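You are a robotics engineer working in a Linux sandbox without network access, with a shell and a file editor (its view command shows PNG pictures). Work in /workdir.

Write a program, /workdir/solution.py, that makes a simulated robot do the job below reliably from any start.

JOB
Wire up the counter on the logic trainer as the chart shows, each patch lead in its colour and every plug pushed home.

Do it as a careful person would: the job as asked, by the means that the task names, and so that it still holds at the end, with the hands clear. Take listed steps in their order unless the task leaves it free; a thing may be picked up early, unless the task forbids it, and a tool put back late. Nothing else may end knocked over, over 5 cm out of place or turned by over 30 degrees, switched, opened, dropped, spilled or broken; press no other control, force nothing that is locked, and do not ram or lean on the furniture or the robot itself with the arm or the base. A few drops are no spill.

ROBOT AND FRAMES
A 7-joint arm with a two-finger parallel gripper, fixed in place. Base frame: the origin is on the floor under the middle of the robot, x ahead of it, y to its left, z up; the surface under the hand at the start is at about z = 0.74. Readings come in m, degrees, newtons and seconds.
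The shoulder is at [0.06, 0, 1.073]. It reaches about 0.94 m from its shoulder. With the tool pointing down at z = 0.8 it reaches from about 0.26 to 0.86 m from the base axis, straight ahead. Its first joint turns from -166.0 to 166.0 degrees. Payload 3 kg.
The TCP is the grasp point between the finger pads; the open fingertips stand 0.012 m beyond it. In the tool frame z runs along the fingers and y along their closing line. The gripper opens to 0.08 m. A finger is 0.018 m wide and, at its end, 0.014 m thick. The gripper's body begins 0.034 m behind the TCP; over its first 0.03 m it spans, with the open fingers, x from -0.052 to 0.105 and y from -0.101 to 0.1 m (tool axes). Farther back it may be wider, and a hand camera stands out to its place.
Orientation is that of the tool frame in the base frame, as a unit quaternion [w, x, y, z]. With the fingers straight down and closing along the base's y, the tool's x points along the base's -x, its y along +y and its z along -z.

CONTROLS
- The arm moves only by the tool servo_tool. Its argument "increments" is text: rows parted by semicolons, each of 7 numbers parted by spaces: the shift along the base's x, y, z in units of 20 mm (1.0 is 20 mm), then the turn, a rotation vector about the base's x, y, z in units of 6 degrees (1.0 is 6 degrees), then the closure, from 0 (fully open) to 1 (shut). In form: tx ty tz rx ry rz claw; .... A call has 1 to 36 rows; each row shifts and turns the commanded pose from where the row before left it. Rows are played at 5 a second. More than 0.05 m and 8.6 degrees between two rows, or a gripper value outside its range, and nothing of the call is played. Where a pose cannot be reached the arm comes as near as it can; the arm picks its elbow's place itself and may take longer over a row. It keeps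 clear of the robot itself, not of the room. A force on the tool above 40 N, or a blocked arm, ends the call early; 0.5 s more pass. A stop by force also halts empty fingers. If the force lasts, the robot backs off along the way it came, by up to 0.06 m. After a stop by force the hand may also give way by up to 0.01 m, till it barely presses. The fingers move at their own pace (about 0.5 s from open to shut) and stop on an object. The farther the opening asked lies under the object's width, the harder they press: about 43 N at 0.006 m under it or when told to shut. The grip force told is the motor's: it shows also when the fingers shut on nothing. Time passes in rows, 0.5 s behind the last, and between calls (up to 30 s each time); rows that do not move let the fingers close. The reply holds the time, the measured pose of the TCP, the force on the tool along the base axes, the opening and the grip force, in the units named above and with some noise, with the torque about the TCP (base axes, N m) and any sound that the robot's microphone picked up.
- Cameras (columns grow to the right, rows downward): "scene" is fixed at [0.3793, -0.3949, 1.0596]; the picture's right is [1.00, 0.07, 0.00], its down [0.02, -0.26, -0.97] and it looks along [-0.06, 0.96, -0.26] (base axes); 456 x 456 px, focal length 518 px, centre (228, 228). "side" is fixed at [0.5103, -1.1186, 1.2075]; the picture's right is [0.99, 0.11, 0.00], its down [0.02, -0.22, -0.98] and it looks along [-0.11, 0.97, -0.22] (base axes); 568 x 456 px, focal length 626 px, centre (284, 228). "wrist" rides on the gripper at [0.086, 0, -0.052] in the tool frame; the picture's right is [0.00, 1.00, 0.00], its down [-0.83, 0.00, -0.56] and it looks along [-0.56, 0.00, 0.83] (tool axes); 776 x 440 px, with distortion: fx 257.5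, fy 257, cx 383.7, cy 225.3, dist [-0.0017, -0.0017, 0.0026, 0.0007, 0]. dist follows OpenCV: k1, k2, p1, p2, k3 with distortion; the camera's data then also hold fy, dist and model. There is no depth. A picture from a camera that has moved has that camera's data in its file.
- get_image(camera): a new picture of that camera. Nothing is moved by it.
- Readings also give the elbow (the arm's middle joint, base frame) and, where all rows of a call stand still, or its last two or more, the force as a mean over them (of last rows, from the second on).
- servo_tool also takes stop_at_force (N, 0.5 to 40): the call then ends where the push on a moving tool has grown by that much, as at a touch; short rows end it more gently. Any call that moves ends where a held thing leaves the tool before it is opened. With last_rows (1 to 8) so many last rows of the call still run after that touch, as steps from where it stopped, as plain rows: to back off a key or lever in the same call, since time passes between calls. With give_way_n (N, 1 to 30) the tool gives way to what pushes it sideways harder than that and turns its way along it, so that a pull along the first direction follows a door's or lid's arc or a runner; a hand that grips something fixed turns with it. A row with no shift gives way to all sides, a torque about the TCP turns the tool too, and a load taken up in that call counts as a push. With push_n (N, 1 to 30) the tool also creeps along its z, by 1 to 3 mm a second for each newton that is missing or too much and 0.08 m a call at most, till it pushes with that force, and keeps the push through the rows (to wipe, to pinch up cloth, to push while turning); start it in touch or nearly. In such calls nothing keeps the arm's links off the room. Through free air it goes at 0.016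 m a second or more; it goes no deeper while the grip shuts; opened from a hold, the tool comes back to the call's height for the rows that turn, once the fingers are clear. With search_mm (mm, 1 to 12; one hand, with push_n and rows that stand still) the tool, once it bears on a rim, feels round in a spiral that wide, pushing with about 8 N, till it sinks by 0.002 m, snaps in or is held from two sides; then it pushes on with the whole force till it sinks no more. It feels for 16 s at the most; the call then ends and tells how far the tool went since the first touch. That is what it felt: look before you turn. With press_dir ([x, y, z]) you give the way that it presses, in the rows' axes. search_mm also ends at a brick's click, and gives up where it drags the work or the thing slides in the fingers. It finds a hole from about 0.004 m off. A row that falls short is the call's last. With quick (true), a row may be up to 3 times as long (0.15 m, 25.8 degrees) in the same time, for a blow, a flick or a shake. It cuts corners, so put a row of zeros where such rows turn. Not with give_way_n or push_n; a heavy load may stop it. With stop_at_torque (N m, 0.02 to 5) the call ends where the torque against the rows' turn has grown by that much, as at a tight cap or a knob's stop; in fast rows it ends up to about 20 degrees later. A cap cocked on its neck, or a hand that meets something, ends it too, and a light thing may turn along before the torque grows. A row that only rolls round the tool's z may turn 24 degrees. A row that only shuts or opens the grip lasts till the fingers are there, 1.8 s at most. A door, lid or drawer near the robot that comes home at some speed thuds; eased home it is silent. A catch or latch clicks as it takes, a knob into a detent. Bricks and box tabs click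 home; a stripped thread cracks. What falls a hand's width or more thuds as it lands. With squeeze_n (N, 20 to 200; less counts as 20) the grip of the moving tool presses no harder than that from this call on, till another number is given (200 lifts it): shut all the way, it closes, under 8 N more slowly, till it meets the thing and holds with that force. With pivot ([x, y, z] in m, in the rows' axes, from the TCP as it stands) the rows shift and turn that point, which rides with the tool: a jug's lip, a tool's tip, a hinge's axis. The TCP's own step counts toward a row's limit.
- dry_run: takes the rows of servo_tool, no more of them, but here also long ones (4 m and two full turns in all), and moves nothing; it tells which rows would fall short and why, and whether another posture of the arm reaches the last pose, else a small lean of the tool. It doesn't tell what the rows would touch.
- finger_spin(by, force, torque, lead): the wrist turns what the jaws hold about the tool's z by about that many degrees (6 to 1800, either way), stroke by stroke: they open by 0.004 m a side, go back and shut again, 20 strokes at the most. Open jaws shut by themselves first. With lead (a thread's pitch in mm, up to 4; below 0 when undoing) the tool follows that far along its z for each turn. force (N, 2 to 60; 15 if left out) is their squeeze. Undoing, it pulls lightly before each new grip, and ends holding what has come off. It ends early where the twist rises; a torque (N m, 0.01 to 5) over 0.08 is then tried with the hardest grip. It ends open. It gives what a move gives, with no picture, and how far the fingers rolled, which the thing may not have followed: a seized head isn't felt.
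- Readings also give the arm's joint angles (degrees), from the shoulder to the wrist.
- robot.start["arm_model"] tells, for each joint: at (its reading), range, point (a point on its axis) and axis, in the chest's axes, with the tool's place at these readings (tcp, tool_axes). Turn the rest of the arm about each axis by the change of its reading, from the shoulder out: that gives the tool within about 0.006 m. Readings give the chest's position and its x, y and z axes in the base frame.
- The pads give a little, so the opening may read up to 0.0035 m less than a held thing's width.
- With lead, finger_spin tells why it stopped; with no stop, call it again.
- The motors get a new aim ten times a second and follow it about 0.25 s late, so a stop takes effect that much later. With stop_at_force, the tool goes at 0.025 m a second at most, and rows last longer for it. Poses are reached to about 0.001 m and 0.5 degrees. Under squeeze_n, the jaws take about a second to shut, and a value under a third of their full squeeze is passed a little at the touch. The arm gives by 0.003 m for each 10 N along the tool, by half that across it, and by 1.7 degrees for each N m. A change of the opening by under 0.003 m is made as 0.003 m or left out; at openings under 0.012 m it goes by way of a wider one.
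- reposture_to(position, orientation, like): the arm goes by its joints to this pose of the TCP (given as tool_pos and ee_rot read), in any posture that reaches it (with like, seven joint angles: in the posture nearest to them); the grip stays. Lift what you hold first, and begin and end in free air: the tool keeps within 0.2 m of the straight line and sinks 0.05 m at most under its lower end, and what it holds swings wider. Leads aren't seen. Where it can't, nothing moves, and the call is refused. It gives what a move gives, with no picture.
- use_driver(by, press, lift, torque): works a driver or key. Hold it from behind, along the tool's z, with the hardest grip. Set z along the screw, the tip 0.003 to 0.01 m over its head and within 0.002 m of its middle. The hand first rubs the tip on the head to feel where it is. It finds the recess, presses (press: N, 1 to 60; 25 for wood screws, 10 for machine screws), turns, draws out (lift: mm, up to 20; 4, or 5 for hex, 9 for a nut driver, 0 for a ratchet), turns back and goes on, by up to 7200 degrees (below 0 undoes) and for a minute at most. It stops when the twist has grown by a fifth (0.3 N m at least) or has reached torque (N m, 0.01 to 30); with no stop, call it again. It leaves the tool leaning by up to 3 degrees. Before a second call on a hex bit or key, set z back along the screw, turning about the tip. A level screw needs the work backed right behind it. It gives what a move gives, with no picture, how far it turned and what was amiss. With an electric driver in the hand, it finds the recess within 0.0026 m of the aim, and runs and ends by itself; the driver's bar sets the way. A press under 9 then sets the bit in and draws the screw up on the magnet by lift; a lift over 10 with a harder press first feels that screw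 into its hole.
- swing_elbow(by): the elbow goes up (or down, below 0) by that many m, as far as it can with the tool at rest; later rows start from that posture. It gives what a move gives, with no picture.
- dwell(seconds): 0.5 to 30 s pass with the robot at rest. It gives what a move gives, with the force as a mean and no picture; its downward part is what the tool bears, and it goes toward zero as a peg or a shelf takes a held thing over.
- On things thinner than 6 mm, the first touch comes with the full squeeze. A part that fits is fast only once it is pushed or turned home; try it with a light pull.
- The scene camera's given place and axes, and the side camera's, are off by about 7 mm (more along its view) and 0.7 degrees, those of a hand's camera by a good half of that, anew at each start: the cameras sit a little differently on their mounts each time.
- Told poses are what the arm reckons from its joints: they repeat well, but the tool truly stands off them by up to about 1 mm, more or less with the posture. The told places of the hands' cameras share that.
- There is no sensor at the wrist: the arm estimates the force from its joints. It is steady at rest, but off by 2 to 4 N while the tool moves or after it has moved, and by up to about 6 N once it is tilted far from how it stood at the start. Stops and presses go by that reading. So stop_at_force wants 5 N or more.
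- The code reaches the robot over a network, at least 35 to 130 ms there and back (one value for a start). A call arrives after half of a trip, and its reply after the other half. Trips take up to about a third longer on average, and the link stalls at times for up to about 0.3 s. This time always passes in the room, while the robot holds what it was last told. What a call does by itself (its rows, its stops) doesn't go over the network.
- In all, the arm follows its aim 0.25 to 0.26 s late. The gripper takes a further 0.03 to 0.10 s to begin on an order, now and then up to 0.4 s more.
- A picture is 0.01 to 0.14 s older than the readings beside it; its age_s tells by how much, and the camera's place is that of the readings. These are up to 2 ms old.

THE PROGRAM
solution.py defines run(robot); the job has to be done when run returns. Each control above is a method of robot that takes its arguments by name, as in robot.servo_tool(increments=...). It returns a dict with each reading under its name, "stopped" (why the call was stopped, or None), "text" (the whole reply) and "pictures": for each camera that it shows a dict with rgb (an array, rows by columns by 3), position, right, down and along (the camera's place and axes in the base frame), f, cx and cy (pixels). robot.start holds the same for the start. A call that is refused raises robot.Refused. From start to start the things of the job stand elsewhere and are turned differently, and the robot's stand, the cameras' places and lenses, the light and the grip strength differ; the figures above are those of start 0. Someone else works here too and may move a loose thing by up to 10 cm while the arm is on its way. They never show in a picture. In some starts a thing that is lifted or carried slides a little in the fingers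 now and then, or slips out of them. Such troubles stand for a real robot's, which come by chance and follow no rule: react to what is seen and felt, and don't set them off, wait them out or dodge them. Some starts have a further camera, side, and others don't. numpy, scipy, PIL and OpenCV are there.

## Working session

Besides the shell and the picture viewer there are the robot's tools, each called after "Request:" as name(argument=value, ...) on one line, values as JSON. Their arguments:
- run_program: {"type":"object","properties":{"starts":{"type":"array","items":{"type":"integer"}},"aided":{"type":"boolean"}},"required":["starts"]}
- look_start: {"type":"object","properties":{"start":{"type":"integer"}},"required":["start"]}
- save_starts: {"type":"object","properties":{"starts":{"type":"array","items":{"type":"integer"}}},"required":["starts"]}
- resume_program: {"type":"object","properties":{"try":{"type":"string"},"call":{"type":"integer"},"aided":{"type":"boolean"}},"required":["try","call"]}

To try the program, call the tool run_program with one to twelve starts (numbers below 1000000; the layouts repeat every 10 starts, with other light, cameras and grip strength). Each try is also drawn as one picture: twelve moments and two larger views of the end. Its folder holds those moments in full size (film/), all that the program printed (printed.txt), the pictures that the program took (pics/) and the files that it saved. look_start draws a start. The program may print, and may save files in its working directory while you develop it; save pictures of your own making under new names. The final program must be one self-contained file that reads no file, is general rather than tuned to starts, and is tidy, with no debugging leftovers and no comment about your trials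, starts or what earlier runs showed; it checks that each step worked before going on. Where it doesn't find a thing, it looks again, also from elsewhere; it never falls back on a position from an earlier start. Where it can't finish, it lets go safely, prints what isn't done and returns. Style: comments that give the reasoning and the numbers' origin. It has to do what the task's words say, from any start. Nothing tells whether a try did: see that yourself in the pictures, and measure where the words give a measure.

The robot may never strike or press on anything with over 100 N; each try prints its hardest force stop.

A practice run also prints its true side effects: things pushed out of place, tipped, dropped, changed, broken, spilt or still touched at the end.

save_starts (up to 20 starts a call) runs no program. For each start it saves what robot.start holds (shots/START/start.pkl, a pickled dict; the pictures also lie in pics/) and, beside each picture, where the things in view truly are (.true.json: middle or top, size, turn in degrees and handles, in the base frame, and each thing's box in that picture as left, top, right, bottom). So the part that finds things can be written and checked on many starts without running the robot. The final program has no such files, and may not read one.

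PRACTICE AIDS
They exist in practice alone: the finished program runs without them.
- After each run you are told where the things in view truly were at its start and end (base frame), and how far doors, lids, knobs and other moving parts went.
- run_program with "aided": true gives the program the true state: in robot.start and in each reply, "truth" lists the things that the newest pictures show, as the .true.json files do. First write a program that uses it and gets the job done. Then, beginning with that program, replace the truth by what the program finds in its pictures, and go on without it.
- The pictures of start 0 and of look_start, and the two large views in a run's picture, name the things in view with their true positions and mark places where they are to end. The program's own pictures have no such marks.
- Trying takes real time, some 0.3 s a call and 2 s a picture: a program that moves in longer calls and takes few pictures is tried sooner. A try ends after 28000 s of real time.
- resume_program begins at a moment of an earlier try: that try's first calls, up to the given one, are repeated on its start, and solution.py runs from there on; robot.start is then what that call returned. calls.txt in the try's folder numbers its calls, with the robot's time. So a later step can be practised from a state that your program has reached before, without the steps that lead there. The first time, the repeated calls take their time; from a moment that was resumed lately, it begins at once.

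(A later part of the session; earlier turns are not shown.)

```bash
cd /workdir; ls; ls src dev runs | head -120; wc -l src/*.py; cat build.sh
```

```text
__pycache__
build.sh
dev
pics
runs
shots
solution.py
src
start0
view
dev:
ba.py
base.py
cam.py
crop.py
data.py
e1.py
e2.py
e3.py
e4.py
e5.py
e6.py
e7.py
e8.py
exp.py
fake.py
harness.py
ins.py
lay.py
lg.py
lib.py
m1.py
mont.py
plan.py
show.py
src_017
t1.py
t10.py
t11.py
t12.py
t13.py
t14.py
t15.py
t16.py
t17.py
t18.py
t2.py
t3.py
t4.py
t5.py
t6.py
t7.py
t8.py
t9.py
x1.py
x2.py

runs:
002_start0
003_start0
004_start0
004_start10
005_start0
005_start10
006_start0
007_start0
008_start0
009_start0
009_start2
009_start4
009_start7
010_start0
010_start15
010_start2
010_start9
011_start20
011_start21
011_start22
011_start23
011_start25
011_start27
012_start21
013_start21
014_start21
015_start21
016_start21
017_start30
017_start31
017_start32
017_start33
017_start34
017_start35
017_start36
017_start37
017_start38
017_start39

src:
a_base.py
b_cal.py
c_see.py
d_fit.py
e_bench.py
f_job.py
x_dbg.py
  284 src/a_base.py
   30 src/b_cal.py
   34 src/c_see.py
  209 src/d_fit.py
  133 src/e_bench.py
  509 src/f_job.py
   37 src/x_dbg.py
 1236 total
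#!/bin/bash
# build.sh [final | exp.py]
cd /workdir/src
if [ "$1" = final ]; then cat [a-w]_*.py | grep -v '#D$' | cat -s | python3 -c "
import sys,re
s=sys.stdin.read()
s=re.sub(r'\n+(?=(def |class ))','\n\n\n',s)
print(s.rstrip())" > ../solution.py
elif [ -n "$1" ]; then cat [a-w]_*.py x_dbg.py ../dev/harness.py ../dev/$1 > ../solution.py
else cat [a-w]_*.py x_dbg.py > ../solution.py; fi
python3 -m py_compile ../solution.py && wc -l ../solution.py
```

```bash
cd /workdir; cat src/a_base.py src/b_cal.py
```

```text
import contextlib
import itertools

import cv2
import numpy as np
from scipy.optimize import least_squares
from scipy.spatial.transform import Rotation
from scipy.stats import theilslopes

# Lengths are in mm and angles in degrees. Once the trainer is found, all places are in its frame:
# origin in the middle of the panel, x to the right, y towards the chart, z up from the panel's face.
UP = np.array([0.0, 0.0, 1.0])

# The trainer, measured in calibrated pictures of its panel.
SOCKETS = {'SLOW': (-112, 45), 'FAST': (-112, 12), 'OUT': (-112, -55), 'CLK': (-58, 45),
           'CLEAR': (-58, -19), 'CARRY': (-58, -55), 'Q1': (-14, 45), 'Q2': (-14, 12),
           'Q4': (-14, -21), 'Q8': (-14, -55), '8': (32, -55), '4': (61, -55), '2': (90, -55),
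           '1': (119, -55)}
SOCKETS = {name: np.array([x, y, 0.0]) for name, (x, y) in SOCKETS.items()}
BUTTON = np.array([-112.0, -35.0, 0.0])
HALF = np.array([140.0, 85.0])      # half the case's length and depth
TABLE = -34.0                       # the table top lies the case's height under the panel
SHOULDER = np.array([60.0, 0.0, 0.0])   # foot of the first joint's axis, base frame


class Trouble(Exception):
    """A step did not work; the caller looks again and starts the step over."""


def unit(v):
    return v / np.maximum(np.linalg.norm(v, axis=-1, keepdims=True), 1e-9)


def azimuth(v):
    return np.degrees(np.arctan2(v[1], v[0]))


def wrap(angle):
    return (angle + 180) % 360 - 180


def level(angle):
    """The level unit vector of that azimuth."""
    return np.array([np.cos(np.radians(angle)), np.sin(np.radians(angle)), 0.0])


def turn(vector):
    """The rotation matrix of a rotation vector in degrees."""
    return Rotation.from_rotvec(vector, degrees=True).as_matrix()


def hand(side, lean=0.0):
    """Axes of a hand that points down, with its camera (+x) at the azimuth side. A positive lean
    swings the fingers towards that azimuth, which lifts the camera."""
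    x = level(side)
    y = np.cross(-UP, x)
    return turn(y * lean) @ np.column_stack([x, y, -UP])


def side_and_tilt(axes):
    """Splits the hand's axes into the azimuth of its camera and a tilt (a rotation vector)."""
    pivot = np.cross(-UP, axes[:, 2])
    tilt = unit(pivot) * np.degrees(np.arctan2(np.linalg.norm(pivot), -axes[2, 2]))
    return azimuth(turn(-tilt) @ axes[:, 0]), tilt


class Frame:
    """A level frame, given by its origin and its yaw in the base frame."""

    def __init__(self, origin=(0, 0, 0), yaw=0.0):
        self.origin, self.yaw, self.axes = np.array(origin, float), yaw, turn(UP * yaw)

    def to_base(self, points):
        return self.origin + points @ self.axes.T

    def from_base(self, points):
        return (points - self.origin) @ self.axes


class Arm:
    """Moves the tool, and tells its readings, in a frame of choice."""

    def __init__(self, robot):
        self.robot, self.frame = robot, Frame()
        self.opening, self.heard = 80.0, ''
        self.note(robot.start)
        camera = View(robot.start['pictures']['wrist'])
        self.camera = ((camera.place - self.place) @ self.axes, camera.axes @ self.axes)    # in the tool's frame

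    def note(self, reading):
        w, x, y, z = reading['ee_rot']
        self.reading = reading
        self.pose = (np.array(reading['tool_pos']) * 1000, Rotation.from_quat([x, y, z, w]).as_matrix())
        self.heard += str(reading.get('heard') or '')

    def picture(self):
        """A new wrist picture. The arm settles by a millimetre after a call, so its pose is taken
        anew from the camera's."""
        picture = self.robot.get_image(camera='wrist')['pictures']['wrist']
        camera = View(picture)
        axes = camera.axes.T @ self.camera[1]
        self.pose = (camera.place - axes @ self.camera[0], axes)
        return picture

    @property
    def place(self):
        return self.frame.from_base(self.pose[0])

    @property
    def axes(self):
        return self.frame.axes.T @ self.pose[1]

    @property
    def force(self):
        return np.array(self.reading['ft_force']) @ self.frame.axes

    @property
    def width(self):
        return self.reading['width'] * 1000

    def bearing(self, place):
        """Azimuth of a place as seen from the shoulder, base frame."""
        return azimuth(self.frame.to_base(place) - SHOULDER)

    def wrist_angle(self, place, side, near=-45.0):
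        """The last joint's angle with the elbow straight up. Its range is -209..119, so of the
        equal angles the one nearest to -45 is best; the elbow's swing bridges the 32 degree gap."""
        return near + wrap(self.bearing(place) - (side + self.frame.yaw + 180) - near)

    def play(self, steps, **options):
        """Plays (shift, rotation vector) steps; tells whether they all ran."""
        rows = [' '.join(f'{v:.4f}' for v in (*(self.frame.axes @ shift / 20),
                                              *(self.frame.axes @ spin / 6), 1 - self.opening / 80))
                for shift, spin in steps]
        for first in range(0, len(rows), 36):
            self.note(self.robot.servo_tool(increments=';'.join(rows[first:first + 36]), **options))
            if self.reading['stopped']:
                return False
        return True

    def follow(self, poses, speed=150.0, ease=1, rest=0, **options):
        """Goes through (place, axes) poses in straight lines, rolling the way the wrist allows.
        Each shift is spread over ease rows, and rest rows of standing still come last."""
        place, axes = self.place, self.axes
        side, tilt = side_and_tilt(axes)
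        wrist = self.wrist_angle(place, side, self.reading['joint angles'][6])
        shifts, spins = [], []
        for goal, goal_axes in poses:
            goal_side, goal_tilt = side_and_tilt(goal_axes)
            small = abs(wrap(goal_side - side)) < 20
            goal_wrist = self.wrist_angle(goal, goal_side, wrist if small else -45.0)
            roll = wrap(self.bearing(goal) - self.bearing(place)) - (goal_wrist - wrist)
            # A row lasts 0.2 s and may turn by 8.6 degrees.
            count = int(max(np.linalg.norm(goal - place) / (0.2 * speed),
                            np.hypot(roll, np.linalg.norm(goal_tilt - tilt)) / 8)) + 1
            for share in np.arange(1, count + 1) / count:
                then = turn(tilt + (goal_tilt - tilt) * share) @ hand(side + roll * share)
                shifts.append((goal - place) / count)
                spins.append(Rotation.from_matrix(then @ axes.T).as_rotvec(degrees=True))
                axes = then
            place, side, tilt, wrist = goal, goal_side, goal_tilt, goal_wrist
        shifts = np.transpose([np.convolve(column, [1 / ease] * ease + [0] * rest) for column in np.transpose(shifts)])
        return self.play(itertools.zip_longest(shifts, spins, fillvalue=np.zeros(3)), **options)

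    def move(self, place, axes=None, speed=150.0, **options):
        return self.follow([(np.array(place, float), self.axes if axes is None else axes)], speed, **options)

    def shift(self, by, speed=100.0, **options):
        """Shifts the commanded pose, which under a load lies ahead of the measured one."""
        count = int(np.linalg.norm(by) / (0.2 * speed)) + 1
        return self.play([(np.array(by) / count, np.zeros(3))] * count, **options)

    def grip(self, opening, **options):
        self.opening = opening
        self.shift(np.zeros(3), **options)

    def reposture(self, place, axes):
        """Goes to a pose with the elbow straight up; rolling the tool in rows lets it wander."""
        x, y, z, w = Rotation.from_matrix(self.frame.axes @ axes).as_quat()
        like = [self.bearing(place), 10, 0, 120, 0, 50, self.wrist_angle(place, side_and_tilt(axes)[0])]
        try:
            self.note(self.robot.reposture_to(position=(self.frame.to_base(place) / 1000).tolist(),
                                              orientation=[w, x, y, z], like=[float(a) for a in like]))
        except self.robot.Refused:
            self.move(place, axes)


class View:
    """A picture with its camera's pose in a frame. The mount is the camera's error on the hand:
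    a shift and a rotation vector in the camera's own axes."""

    def __init__(self, picture, frame=Frame(), mount=np.zeros(6)):
        self.picture, self.rgb = picture, picture['rgb']
        left, _, right = np.linalg.svd([picture['right'], picture['down'], picture['along']])
        told = left @ right
        self.place = frame.from_base(np.array(picture['position']) * 1000 + mount[:3] @ told)
        self.axes = turn(mount[3:]) @ told @ frame.axes
        self.focal = np.array([picture['f'], picture.get('fy', picture['f'])])
        self.centre = np.array([picture['cx'], picture['cy']])
        self.dist = np.array(picture.get('dist', np.zeros(5)), float)

    def project(self, points):
        seen = (points - self.place) @ self.axes.T
        flat = np.clip(seen[..., :2] / np.maximum(seen[..., 2:], 1e-3), -3, 3)
        x, y = flat[..., 0], flat[..., 1]
        k1, k2, p1, p2, _ = self.dist
        r2 = x * x + y * y
        gain = 1 + k1 * r2 + k2 * r2 * r2
        return np.stack([x * gain + 2 * p1 * x * y + p2 * (r2 + 2 * x * x),
                         y * gain + 2 * p2 * x * y + p1 * (r2 + 2 * y * y)], -1) * self.focal + self.centre

    def sample(self, image, points):
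        """The image's values at a (rows, columns, 3) array of points; zero outside the picture."""
        return cv2.remap(image, self.project(points).astype(np.float32), None, cv2.INTER_LINEAR)


def grid(middle, count, step):
    """Level square grid of points, count steps to each side; x runs along the rows."""
    ticks = np.arange(-count, count + 1) * step
    return middle + np.stack([*np.meshgrid(ticks, ticks), np.zeros((len(ticks), len(ticks)))], -1)


def ring_scores(view, middle, count, step):
    """How well a socket's printed ring (6.2 mm in radius) fits at each point of a level grid."""
    margin = int(9 / step)
    radius = np.linalg.norm(grid(np.zeros(3), margin, step), axis=-1)
    ring = -np.exp(-((radius - 6.2) / 1.2) ** 2).astype(np.float32)
    mask = ((radius > 3.6) & (radius < 8.8)).astype(np.float32)
    plan = view.sample(view.rgb.mean(2, dtype=np.float32), grid(middle, count + margin, step))
    scores = cv2.matchTemplate(plan, ring, cv2.TM_CCOEFF_NORMED, mask=mask)
    return np.where(np.abs(scores) <= 1, scores, 0)


def locate_ring(view, near, reach):
    """The middle of the socket ring within reach of a place, or None."""
    step = 0.25
    count = int(reach / step)
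    scores = ring_scores(view, near, count, step)
    row, column = np.unravel_index(scores.argmax(), scores.shape)
    if scores[row, column] < 0.7 or not (0 < row < 2 * count and 0 < column < 2 * count):
        return None
    peak = [(a - c) / (2 * (a + c - 2 * b) - 1e-9) for a, b, c in
            (scores[row, column - 1:column + 2], scores[row - 1:row + 2, column])]
    return near + step * np.array([column - count + peak[0], row - count + peak[1], 0])


def spot_trainer(view, height):
    """Searches a picture for the pattern of the sockets; gives its mean fit and the panel's frame."""
    middle = np.r_[view.place[:2] + view.axes[2, :2] * 250, height]
    reach, rim = 400, 135          # mm searched to each side; the farthest socket from the middle
    scores = cv2.dilate(np.maximum(ring_scores(view, middle, reach + rim, 1.0), 0) ** 2, np.ones((5, 5)))
    size = 2 * reach + 1
    pattern = np.array(list(SOCKETS.values()))
    best = (0.0, Frame())
    for yaw in np.arange(0, 360, 1.5):
        corners = np.round(pattern @ turn(UP * yaw).T).astype(int)[:, :2] + rim
        total = sum(scores[y:y + size, x:x + size] for x, y in corners)
        row, column = np.unravel_index(total.argmax(), total.shape)
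        if total[row, column] / len(pattern) > best[0]:
            best = (total[row, column] / len(pattern), Frame(middle + [column - reach, row - reach, 0], wrap(yaw)))
    return best


def adjust(pictures, frame, mount, reaches):
    """Fits the panel's frame and the camera's mount to the socket rings in the pictures."""
    for reach in reaches:
        sightings = []
        for picture in pictures:
            view = View(picture, frame, mount)
            pairs = [(socket, locate_ring(view, socket, reach)) for socket in SOCKETS.values()]
            pairs = np.array([pair for pair in pairs if pair[1] is not None])
            if len(pairs):
                sightings.append((picture, pairs[:, 0], view.project(pairs[:, 1])))
        if sum(len(sockets) for _, sockets, _ in sightings) < 5 * len(pictures):
            raise Trouble('too few sockets are seen')

        def errors(x):
            # The weak pull on the mount keeps it sane while there are few views.
            return np.concatenate([(View(picture, Frame(x[:3], x[3]), x[4:]).project(sockets) - pixels).ravel()
                                   for picture, sockets, pixels in sightings] + [x[4:] * [.1, .1, .1, .5, .5, .5]])

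        x = least_squares(errors, np.r_[frame.origin, frame.yaw, mount], loss='soft_l1', f_scale=0.5).x
        frame, mount = Frame(x[:3], x[3]), x[4:]
    return frame, mount


def find_trainer(arm):
    """Sets the arm's frame on the trainer's panel; gives the wrist camera's mount and the pictures."""
    height = 740 - TABLE
    picture, first = arm.robot.start['pictures']['wrist'], arm.bearing(arm.place)
    for swing in (0, -30, 30, -60, 60, None):
        # A glimpse of a few sockets is followed up from above, where a true find fits by over 0.4.
        fit, frame = spot_trainer(View(picture), height)
        if fit > 0.12 and abs(wrap(frame.yaw + 90 - azimuth(frame.origin - SHOULDER))) < 75:
            arm.frame = frame
            arm.reposture(np.array([0, -60, 280]), hand(-90, 20))
            picture = arm.picture()
            fit, arm.frame = spot_trainer(View(picture), height)
            if fit > 0.4:
                break
        arm.frame = Frame()
        if swing is None:
            raise Trouble('the trainer is not found')
        arm.reposture(SHOULDER + 450 * level(first + swing) + 1080 * UP, hand(first + swing + 180, 10))
        picture = arm.picture()
    # Rolling the hand tells the camera's sideways error from the panel's place; leaning it and
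    # changing the height tell the rest.
    pictures, mount = [picture], np.zeros(6)
    for place, side, lean in (((0, -50, 110), -90, 25), ((20, 10, 90), -130, 0),
                              ((-40, -10, 90), 0, 0), ((0, -80, 100), 90, 0)):
        arm.move(place, hand(side, lean))
        pictures.append(arm.picture())
    arm.frame, mount = adjust(pictures, arm.frame, mount, (10, 5, 2.5))
    return mount, pictures
```

```bash
cd /workdir; cat src/c_see.py src/d_fit.py
```

```text
# Log colour ratios (red / green, blue / green) of the leads against the panel's white.
TINTS = {'red': (1.0, -0.1), 'yellow': (0.22, -0.95), 'green': (-0.53, -0.44), 'blue': (-0.43, 0.59)}
NEUTRAL = np.array([0.03, -0.02])


def ramp(value, low, high):
    return np.clip((value - low) / (high - low), 0, 1)


def shades(rgb, white):
    """For each pixel its two log colour ratios and its log brightness, against the panel's white."""
    smooth = (cv2.GaussianBlur(rgb.astype(np.float32), (0, 0), 0.7) + 6) / np.float32(white + 6)
    return np.log(np.dstack([smooth[..., ::2] / smooth[..., 1:2], smooth.mean(2)]))


def likeness(rgb, white, colour):
    """For each pixel, from 0 to 1, how much it looks like a lead of that colour."""
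    shade = shades(rgb, white)
    tint, light = shade[..., :2], shade[..., 2]
    if colour in TINTS:
        hue = unit(np.array(TINTS[colour]))
        along, across = tint @ hue, np.abs(tint @ [hue[1], -hue[0]])
        # The mat has the green lead's hue at 0.21, a third of its strength.
        like = ramp(along, 0.27, 0.55) * ramp(across / np.maximum(along, 0.1), 0.6, 0.35)
    else:
        like = ramp(np.linalg.norm(cv2.GaussianBlur(tint, (0, 0), 0.7) - NEUTRAL, axis=2), 0.19, 0.07)
        if colour == 'white':       # judged against its surroundings, as the hand's shadow halves the light
            around = np.log((cv2.medianBlur(rgb, 75) + 6.0).mean(2) / (white + 6).mean())
            like *= ramp(light - around, 0.03, 0.45)
        else:
            like *= ramp(light, -0.15, -0.7)
    return like.astype(np.float32)


# A plug along its axis, from its middle, measured in close pictures: the pin (radius 1.8) ends at
# 24.5, the barrel spans -14..10, and a cone tapers from there to the cord (radius 1.7) at -24.
TIP, FRONT, BACK, TAIL, BARREL = 24.5, 10.0, -14.0, -24.0, 5.8
TOP = FRONT - TAIL      # the height at which the cord leaves a plug that is home
# Marks on its outline: place along the axis, distance from it, and the face that bounds it there
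# (0 the side, 1 and -1 the barrel's ends, 2 the tip).
BODY = np.array([(s, side * r, face) for side in (1, -1) for s, r, face in
                 [(s, BARREL, 0) for s in np.linspace(-12.5, 8.5, 7)]
                 + [(-17, 3.7, 0), (-20, 3.1, 0), (-23, 2.6, 0), (-27, 1.7, 0), (-31, 1.7, 0)]
                 + [(FRONT, r, 1) for r in (2.8, 3.5, 4.2, 4.9)] + [(BACK, r, -1) for r in (4.6, 5.1)]])
PIN = np.array([(s, r, 0) for s in (18.5, 20.5, 22.5) for r in (-1.7, 1.7)] + [(TIP, r, 2) for r in (-0.5, 0, 0.5)])
NOSE = np.array([(s, side * r, face) for side in (1, -1) for s, r, face in
                 [(s, BARREL, 0) for s in (-2, 1, 4, 7)] + [(FRONT, r, 1) for r in np.arange(2, 5.1, 0.5)]])
CORD, STEP = 265.0, 5.0     # the cord between its plugs, and the steps in which it is traced
FINGER_ROW = 300        # the fingers cover the wrist picture from about row 310 down


def ground(points, margin=0.0):
    """The height of the panel or of the table under these points."""
    return np.where((np.abs(points[..., :2]) < HALF + margin).all(-1), 0, TABLE)


def in_sight(view, points):
    """Whether points are in the picture, above the fingers and not behind the trainer's case."""
    pixels = view.project(points)
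    inside = ((pixels > 5) & (pixels < [view.rgb.shape[1] - 5, FINGER_ROW])).all(-1)
    ray = view.place - points
    at_panel = points + ray * (np.maximum(-points[..., 2:], 0) / ray[..., 2:])
    return inside & ~((points[..., 2] < 0) & (np.abs(at_panel[..., :2]) < HALF).all(-1))


def outline(view, marks, middles, axes, spread):
    """For each pose of a plug: places a little inside and outside of these marks on its outline as
    the camera sees it, and whether the barrel leaves them in sight."""
    middles, axes = middles[:, None], axes[:, None]
    s, r, face = marks.T[:, :, None]
    ray = middles + s * axes - view.place
    across = unit(np.cross(axes, ray))
    upward = np.cross(axes, across)                 # from the axis towards the camera
    lengthwise = np.cross(unit(ray), across)
    cos = (unit(ray) * axes).sum(-1, keepdims=True)
    sin = np.sqrt(1 - cos ** 2)
    rim = np.sqrt(BARREL ** 2 - r ** 2)
    points = middles + s * axes + r * across + (np.abs(face) == 1) * face * np.sign(cos) * rim * upward
    points += (face == 2) * 2 * (lengthwise - axes)     # the tip is half a ball
    normals = unit(np.where(face == 0, r * across, face * rim * lengthwise + np.abs(cos) * r * across))
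    step = normals * spread * (0.5 + 0.7 * np.linalg.norm(ray, axis=-1, keepdims=True) / view.focal[0])
    clear = (s >= BACK) | ((BACK - s) * sin > rim * np.abs(cos) + 0.5)
    return points - step, points + step, points - 0.7 * np.abs(r) * normals, clear[..., 0]


def plug_scores(views, likes, middles, axes, spread):
    """How well loose plugs at these poses fit the pictures, from 0 to 1."""
    total, count = 0.0, 0.0
    for view, like in zip(views, likes):
        inside, outside, core, weight = outline(view, BODY, middles, axes, spread)
        contrast = 0.7 * view.sample(like, inside) + 0.3 * view.sample(like, core) - view.sample(like, outside)
        # A cord can pass for one side of a barrel but not for both, so the weaker side counts most.
        left, right = np.split(contrast, 2, axis=1)
        both = 0.7 * np.minimum(left, right) + 0.3 * np.maximum(left, right)
        seen = in_sight(view, middles)
        fit = (np.tile(both, 2) * weight).sum(1) / weight.shape[1]
        total, count = total + seen * np.sqrt(np.maximum(fit, 0) + 0.01), count + seen
    # It takes two pictures to fix a place, and a loose plug rests on the table or on the panel.
    ends = middles[:, None] + axes[:, None] * np.array([TIP, FRONT, BACK])[:, None]
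    lowest = ends[..., 2] - np.linalg.norm(axes[:, :2], axis=1)[:, None] * [2, BARREL, BARREL]
    gap = (lowest - ground(ends)).min(1)
    return (total / np.maximum(count, 2)) ** 2 * (1 - 0.3 * ramp(gap, 3, 30)) * (1 - ramp(-gap, 1, 10))


def search(score, start, scatter, rounds, count=200):
    """Finds a maximum by drawing samples ever closer round the best ones; score also gets the
    outline's spread in pixels, which narrows as the samples do."""
    random = np.random.default_rng(0)
    mean, shape = np.array(start, float), np.diag(np.square(scatter))
    for spread in np.geomspace(2.5, 1.3, rounds):
        samples = random.multivariate_normal(mean, shape, count, method='cholesky')
        best = samples[np.argsort(score(samples, spread))[-count // 10:]]
        shape = 0.3 * shape + 0.7 * (best - mean).T @ (best - mean) / len(best)
        mean = best.mean(0)
    return mean, score(mean[None], spread)[0]


class Plug:
    """A plug's middle, the direction of its pin and how well that fits the pictures."""

    def __init__(self, middle, axis, fit=0.0):
        self.middle, self.axis, self.fit = middle, unit(axis), fit

    def at(self, along):
        return self.middle + np.multiply.outer(along, self.axis)


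def fit_plug(views, likes, guess, reach=3.0):
    """Refines a guess that is right to about reach mm and 15 degrees."""
    basis = np.linalg.svd(guess.axis[None])[2][1:]
    x, fit = search(lambda x, spread: plug_scores(views, likes, x[:, :3], unit(guess.axis + x[:, 3:] @ basis), spread),
                    [*guess.middle, 0, 0], [reach, reach, reach, 0.25, 0.25], 14)
    return Plug(x[:3], guess.axis + x[3:] @ basis, fit)


def agreement(views, likes, points):
    """How much the pictures agree on a colour at a grid of points: the least of two or more."""
    seen = np.array([in_sight(view, points) for view in views])
    colour = np.array([view.sample(like, points) for view, like in zip(views, likes)])
    return np.where(seen, colour, 1).min(0) * (seen.sum(0) >= 2) * (points[..., 2] > ground(points))


def find_plugs(views, likes, middle, reach):
    """All plugs of one colour within reach of a place, the best fitting first."""
    step = 2.0
    disc = cv2.getStructuringElement(cv2.MORPH_ELLIPSE, (5, 5)).astype(np.float32)
    seeds = []
    # A barrel is where all views show the colour over a disc wider than a cord.
    for height in np.arange(TABLE + BARREL, 25, 8):
        points = grid(np.r_[middle[:2], height], int(reach / step), step)
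        common = agreement(views, likes, points).astype(np.float32)
        thick = cv2.filter2D(common, -1, disc / disc.sum()) - 0.7 * cv2.blur(common, (15, 15))
        peaks = (thick > 0.15) & (thick == cv2.dilate(thick, np.ones((7, 7))))
        seeds += zip(thick[peaks], points[peaks])
    directions = np.array([level(a) * np.cos(dip) - UP * np.sin(dip) for dip in np.radians([0, 25, 50, 80])
                           for a in np.arange(0, 360, 15)])
    guesses = []
    for _, seed in sorted(seeds, key=lambda seed: -seed[0])[:40]:
        axes = np.tile(directions, (3, 1))
        middles = seed + axes * np.repeat([-4, 2, 8], len(directions))[:, None]
        scores = plug_scores(views, likes, middles, axes, 2.5)
        for way in (1, -1):     # a barrel looks much alike from both ends, so both ways are tried
            best = np.argmax(scores - (way * axes @ axes[scores.argmax()] < 0))
            guesses.append(Plug(middles[best], axes[best], scores[best]))
    fitted, tried = [], []
    for guess in sorted(guesses, key=lambda plug: -plug.fit):
        if len(tried) < 12 and not any(np.linalg.norm(guess.middle - other.middle) < 12
                                       and guess.axis @ other.axis > 0.7 for other in tried):
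            tried.append(guess)
            fitted.append(fit_plug(views, likes, guess))
    plugs = []
    for plug in sorted(fitted, key=lambda plug: -plug.fit):
        if all(np.linalg.norm(plug.at(np.linspace(-20, 15, 8))[:, None] - other.at(np.linspace(-20, 15, 8)), axis=2).min(1).mean() > 9
               for other in plugs):
            plugs.append(plug)
    return plugs


def swing_of(plug):
    """How far a held plug's pin is swung from the fingers' direction towards the camera."""
    return np.degrees(np.arctan2(plug.axis[0], plug.axis[2]))


def fit_held(view, shade, like, place, axes, anchor, along, slide, swings):
    """The plug between the fingers, in the tool's frame. One picture does not tell its distance, so
    the plug's point at along is taken to lie on a line: through anchor, in the direction slide."""
    shift, aside, swing = (v.ravel() for v in np.meshgrid(np.arange(-9, 9.1, 0.5), [-0.7, 0, 0.7], swings))
    directions = np.column_stack([np.sin(np.radians(swing)), 0 * swing, np.cos(np.radians(swing))])
    middles = anchor + np.outer(shift, slide) + np.outer(aside, [0, 1, 0]) - along * directions
    features = np.dstack([shade * np.float32([2, 2, 1]), like])
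    scores = -0.05 * (shift / 9) ** 2
    # The hand shades the plug and the pin is bare metal, so any change of shade counts as an edge.
    for marks, by_colour in ((BODY[BODY[:, 0] > TAIL], 0.4), (PIN, 0.0)):
        inside, outside, _, clear = outline(view, marks, place + middles @ axes.T, directions @ axes.T, 0.9)
        change = view.sample(features, inside) - view.sample(features, outside)
        edge = (1 - by_colour) * np.tanh(np.linalg.norm(change[..., :3], axis=2) / 0.35) + by_colour * change[..., 3]
        scores = scores + (edge * clear * np.where(marks[:, 2] > 0, 2, 1)).sum(1) / 52
    best = scores.argmax()
    return Plug(middles[best], directions[best], scores[best])


def fit_nose(shots, guess, slide):
    """An upright plug's middle in the tool's frame: a guess, moved sideways and in the direction slide
    till the front of the barrel fits all shots (view, the tool's place, its axes). The ground
    differs between the shots, so its edges drop out, and the fit repeats to 0.2 mm."""
    shift, aside = (v.ravel() for v in np.meshgrid(np.arange(-6, 6, 0.1), np.arange(-1.8, 1.9, 0.15)))
    middles = guess * [1, 0, 1] + np.outer(shift, slide) + np.outer(aside, [0, 1, 0])
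    scores = 0.0
    for view, place, axes in shots:
        inside, outside, _, _ = outline(view, NOSE, place + middles @ axes.T, np.tile(axes[:, 2], (len(shift), 1)), 0.9)
        image = cv2.GaussianBlur(view.rgb.astype(np.float32), (0, 0), 0.8)
        scores += np.sqrt(np.linalg.norm(view.sample(image, inside) - view.sample(image, outside), axis=2)).mean(1)
    return middles[scores.argmax()]


def trace_cord(views, likes, start, direction, length):
    """Follows a cord from a plug's tail for as long as it is seen: points that are STEP apart.
    Of all ways on, the 150 that best keep to the colour in every picture are kept at each step."""
    window = np.ones((13, 13), np.uint8)        # wider than a cord, so that broad patches drop out
    lines = [cv2.GaussianBlur(like - 0.7 * cv2.morphologyEx(like, cv2.MORPH_OPEN, window), (0, 0), 1.0) for like in likes]
    random = np.random.default_rng(0)
    paths = (start + random.normal(0, 1.2, (150, 3)))[:, None]
    ways, totals = np.tile(direction, (150, 1)), np.zeros(150)
    best = (0.0, paths[0])
    for _ in range(int(length / STEP)):
        onward = unit(ways[:, None] + random.normal(0, 0.3, (len(ways), 24, 3)))
        points = paths[:, -1:] + STEP * onward
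        sunk = np.maximum(ground(points, 4) + 1.5 - points[..., 2], 0)      # 4 mm keep it off the case's dark wall
        seen = np.array([in_sight(view, points) for view in views])
        colour = np.array([view.sample(line, points) for view, line in zip(views, lines)])
        fit = (seen * np.sqrt(np.clip(colour, 0, 1))).sum(0) / np.maximum(seen.sum(0), 2)
        gains = fit ** 2 - 0.3 - 0.6 * (1 - (onward * ways[:, None]).sum(-1)) - 0.3 * sunk
        scores = (totals[:, None] + gains).ravel()
        order = np.argsort(-scores)
        _, firsts = np.unique(np.round(points.reshape(-1, 3)[order] / 1.5), axis=0, return_index=True)
        keep = order[np.sort(firsts)[:150]]
        paths = np.concatenate([paths[keep // 24], points.reshape(-1, 1, 3)[keep]], 1)
        ways, totals = onward.reshape(-1, 3)[keep], scores[keep]
        if totals[0] > best[0]:
            best = (totals[0], paths[0])
    return best[1]
```

```bash
cd /workdir; cat src/e_bench.py src/x_dbg.py
```

```text
def hand_points(opening):
    """Points on the parts of the hand that come near things, in the tool's frame. The sizes are
    those given for the gripper; the camera is a 36 mm cube on a stalk."""
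    def box(xs, ys, zs):
        return np.stack(np.meshgrid(*(np.linspace(a, b, int(abs(b - a) / 8) + 2) for a, b in (xs, ys, zs))), -1).reshape(-1, 3)

    half = opening / 2
    finger = np.vstack([box((-9, 9), (half, half + 14), (-12, 12)), box((-9, 9), (half + 5, half + 20), (-34, -20))])
    rest = np.vstack([box((-25, 25), (-100, 100), (-34, -42)), box((-52, -25), (-15, 15), (-45, -60)),
                      box((25, 70), (-10, 10), (-45, -53)), box((70, 106), (-18, 18), (-39, -75))])
    return np.vstack([finger, finger * [1, -1, 1]]), rest


def ink(view):
    """How much darker each pixel is than its surroundings: the print on the panel stands out."""
    grey = cv2.cvtColor(view.rgb, cv2.COLOR_RGB2GRAY)
    return np.clip(np.log((cv2.medianBlur(grey, 21) + 6.0) / (grey + 6.0)), 0, 0.5).astype(np.float32)


class Bench:
    """What is known of the trainer and its surroundings, and the looks that keep it up to date."""

    def __init__(self, arm):
        self.arm = arm
        self.mount, pictures = find_trainer(arm)
        self.filled = {}        # socket: colour of the plug that is home in it
        views = [View(picture, arm.frame, self.mount) for picture in pictures]
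        self.white = np.median(views[0].sample(views[0].rgb, grid(np.zeros(3), 20, 4.0)).reshape(-1, 3), 0)
        self.edges = {name: self.find_edge(views[0], level(outward), near, span) for name, outward, near, span in
                      (('chart', 90, 105, 120), ('wall', 180, 250, 170), ('front', -90, 110, 300))}
        # The panel's print, taken while no lead covers it, later tells whether the trainer has slid.
        self.spots = grid(np.zeros(3), 136, 1.0)[55:-55]
        seen = np.array([in_sight(view, self.spots) for view in views])
        self.print = (seen * [view.sample(ink(view), self.spots) for view in views]).sum(0) / np.maximum(seen.sum(0), 1)

    def find_edge(self, view, outward, near, span):
        """The line where the green mat ends in one direction, as a point and a normal in the base frame."""
        across = np.cross(UP, outward)
        offsets, depths = np.arange(-span, span, 4.0), np.arange(near, near + 400.0)
        points = TABLE * UP + np.multiply.outer(depths, outward)[:, None] + np.multiply.outer(offsets, across)
        green = shades(view.rgb, self.white)[..., :2] @ np.float32(unit(np.array(TINTS['green'])))
        # The mat is green by 0.21. A stretch of 25 mm without it is more than a lead lying there.
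        mat = view.sample(green, points) > 0.1
        beyond = np.lib.stride_tricks.sliding_window_view(mat, 25, axis=0).sum(-1) == 0
        slope, depth, _, _ = theilslopes(depths[beyond.argmax(0)], offsets, method='joint')
        frame = self.arm.frame
        return frame.to_base(depth * outward), frame.axes @ unit(outward - slope * across)

    def inside(self, edge, points):
        """How far points lie on the mat's side of an edge."""
        point, normal = self.edges[edge]
        return (point - self.arm.frame.to_base(points)) @ normal

    def keep_off(self, points, **margins):
        """Points moved until they are inside the named edges by these margins."""
        for edge, margin in margins.items():
            lack = np.maximum(margin - self.inside(edge, points), 0)
            points = points - np.multiply.outer(lack, self.edges[edge][1] @ self.arm.frame.axes)
        return points

    def clearance(self, points):
        """Least distance of points from the case, the room's wall, the chart, the button and the plugs in place."""
        x, y, z = points.T
        beyond = np.abs(points - TABLE * UP) - np.r_[HALF, -TABLE]
        # The chart leans back by 20 degrees; 8 mm allow for the error of an edge.
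        gaps = [np.linalg.norm(np.maximum(beyond, 0), axis=1) + np.minimum(beyond.max(1), 0),
                self.inside('wall', points) - 8,
                np.maximum((self.inside('chart', points) - 8) * 0.94 + (z - TABLE) * 0.34, np.abs(x) - 330)]
        for foot, height in [(BUTTON, 6)] + [(SOCKETS[name], TOP + 4) for name in self.filled]:
            gaps.append(np.hypot(np.hypot(x - foot[0], y - foot[1]), np.maximum(z - height, 0)) - BARREL)
        return np.min(gaps)

    def room(self, place, axes, opening):
        """The hand's least clearance as it comes down to a pose; the fingers may go 2 mm nearer."""
        fingers, rest = (place + points @ axes.T for points in hand_points(opening))
        if rest[:, 2].min() < TABLE + 3:
            return 0.0
        return min(min(self.clearance(fingers + up * UP) + 2, self.clearance(rest + up * UP)) for up in (0, 15, 35))

    def match(self, picture, frame):
        """Fits the print to a picture, starting from a frame: (fit, the better frame, how far off it was)."""
        view = View(picture, frame, self.mount)
        seen = in_sight(view, self.spots)
        if seen.mean() < 0.12:
            return None, frame, 0.0
        dark = ink(view)
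        printed = seen & (self.print > 0.08)
        some = np.linspace(0, printed.sum() - 1, 1200).astype(int)
        spots, weights = self.spots[printed][some], self.print[printed][some]
        middle = spots.mean(0)

        def score(x, spread):
            angle, arms = np.radians(x[:, 2])[:, None, None], spots - middle
            moved = middle + arms * np.cos(angle) + np.cross(UP, arms) * np.sin(angle) + x[:, None] * [1, 1, 0]
            return view.sample(cv2.GaussianBlur(dark, (0, 0), (spread - 1) ** 2 + 0.5), moved) @ weights / (weights @ weights)

        x, fit = search(score, [0, 0, 0], [2.5, 2.5, 1.0], 9, 120)
        yaw = x[2] if abs(x[2]) > 0.6 else 0.0      # less is within the error of one view
        origin = middle + x * [1, 1, 0] - turn(UP * yaw) @ middle
        return fit, Frame(frame.to_base(origin), frame.yaw + yaw), np.hypot(*x[:2]) + 3 * abs(yaw)

    def search_widely(self, picture):
        """A rough frame for a trainer that has moved by up to 130 mm and 45 degrees."""
        frame = self.arm.frame
        view = View(picture, frame, self.mount)
        points = grid(np.zeros(3), 145, 2.0)
        plan = view.sample(cv2.GaussianBlur(ink(view), (0, 0), 1.5), points)
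        plan = (plan - cv2.blur(plan, (9, 9))) * in_sight(view, points)
        pattern = np.pad(cv2.blur(np.float32(self.print), (3, 3))[::2, ::2], ((40, 39), (12, 12)))
        best = (0.0, frame)
        for yaw in np.arange(-45, 45.1, 1.5):
            turned = cv2.warpAffine(pattern, cv2.getRotationMatrix2D((80, 80.5), -yaw, 1), (161, 161))
            _, score, _, (column, row) = cv2.minMaxLoc(cv2.matchTemplate(np.float32(plan), turned, cv2.TM_CCORR))
            if score > best[0]:
                best = (score, Frame(frame.to_base(2.0 * np.array([column - 65, row - 65, 0])), frame.yaw + yaw))
        return best[1]

    def look(self, tolerance=3.0):
        """Takes a picture, and moves the frame along if the trainer is off by more than tolerance mm."""
        picture = self.arm.picture()
        fit, frame, off = self.match(picture, self.arm.frame)
        if fit is not None and fit < 0.5:       # a true match fits by 0.55 to 1.1, a false one by under 0.35
            (fit, frame, _), off = self.match(picture, self.search_widely(picture)), np.inf
        if fit is not None and fit > 0.5 and off > tolerance:
            log('## trainer slid' if off > 3 else '   track', self.arm.frame.from_base(frame.origin), frame.yaw - self.arm.frame.yaw, fit)  #D
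            self.arm.frame = frame
        elif fit is not None and fit <= 0.5: log('## lost', fit)  #D
        return picture

    def view(self, picture):
        return View(picture, self.arm.frame, self.mount)

import time, pickle
_log=open('log.txt','w',buffering=1)
def log(*a): _log.write(' '.join(str(np.round(x,1).tolist() if isinstance(x,np.ndarray) else (round(float(x),2) if isinstance(x,(float,np.floating)) else x)) for x in a)+'\n')
_SKIP=('text','truth','pictures','time_s','tool_pos','ee_rot','ft_force','torque','width','grasp_force','joint angles','elbow','chest position','chest axes',"joints allow a turn about the tool's z of",'mean force','stops so far')
class Spy:
    def __init__(s,r): s.r=r; s.start=r.start; s.Refused=r.Refused; s.arm=None; s.tag=('',''); s.truth=[]; s.n=0; s.pics=[]; s.t0=time.time()
    def __getattr__(s,name):
        f=getattr(s.r,name)
        def call(**kw):
            s.n+=1; o=f(**kw); s.truth=o.get('truth',s.truth)
            if name=='get_image' and s.arm:
                p=o['pictures'][kw['camera']]
                s.pics.append(dict(n=s.n,tag=s.tag,cam=kw['camera'],position=list(p['position']),truth=[t for t in o.get('truth',[]) if 'plug' in t['name']],frame=(s.arm.frame.origin,s.arm.frame.yaw),place=s.arm.place,axes=s.arm.axes,width=s.arm.width))
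                pickle.dump(s.pics,open('pics.pkl','wb'))
            if 'tool_pos' in o and s.arm:
                old=s.arm.reading,s.arm.pose,s.arm.heard; s.arm.note(o); sd,tl=side_and_tilt(s.arm.axes)
                log(' ',s.n,name[:4],o['time_s'],s.arm.place,round(sd),round(np.linalg.norm(tl)),'F',s.arm.force,'w',s.arm.width,'q',np.round(o['joint angles']).astype(int).tolist(),f'{time.time()-s.t0:.0f}s',{k:v for k,v in kw.items() if k not in('increments','position','orientation','like')} or '',{k:str(v)[:150] for k,v in o.items() if k not in _SKIP and v} or '')
                s.arm.reading,s.arm.pose,s.arm.heard=old
            return o
        return call
def true_plugs(arm,col):
    out=[]
    for t in arm.robot.truth:
        if t['name']==col+' patch plug':
            y,ti=np.radians(t['yaw']),np.radians(t.get('tilt',0))
            out.append((arm.frame.from_base(np.array(t['centre'])*1000),np.array([np.sin(y)*np.sin(ti),-np.cos(y)*np.sin(ti),-np.cos(ti)])@arm.frame.axes))
    return out
def inhand(a,col,tag=''):
    ps=true_plugs(a,col)
    if not ps: log('##',tag,'not seen'); return
    c,d=min(ps,key=lambda q:np.linalg.norm(q[0]-a.place))
    cl=a.axes.T@(c-a.place); dl=a.axes.T@d
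    log('##',tag,'c',cl,'tilt',round(np.degrees(np.arccos(np.clip(dl[2],-1,1)))),'|',[(np.round(c).astype(int).tolist(),round(azimuth(d)),round(np.degrees(np.arcsin(-d[2])))) for c,d in ps])
    return cl,dl
def scene_(a,col,tag):
    a.robot.tag=(col,tag); a.robot.get_image(camera='scene'); inhand(a,col,tag)
```

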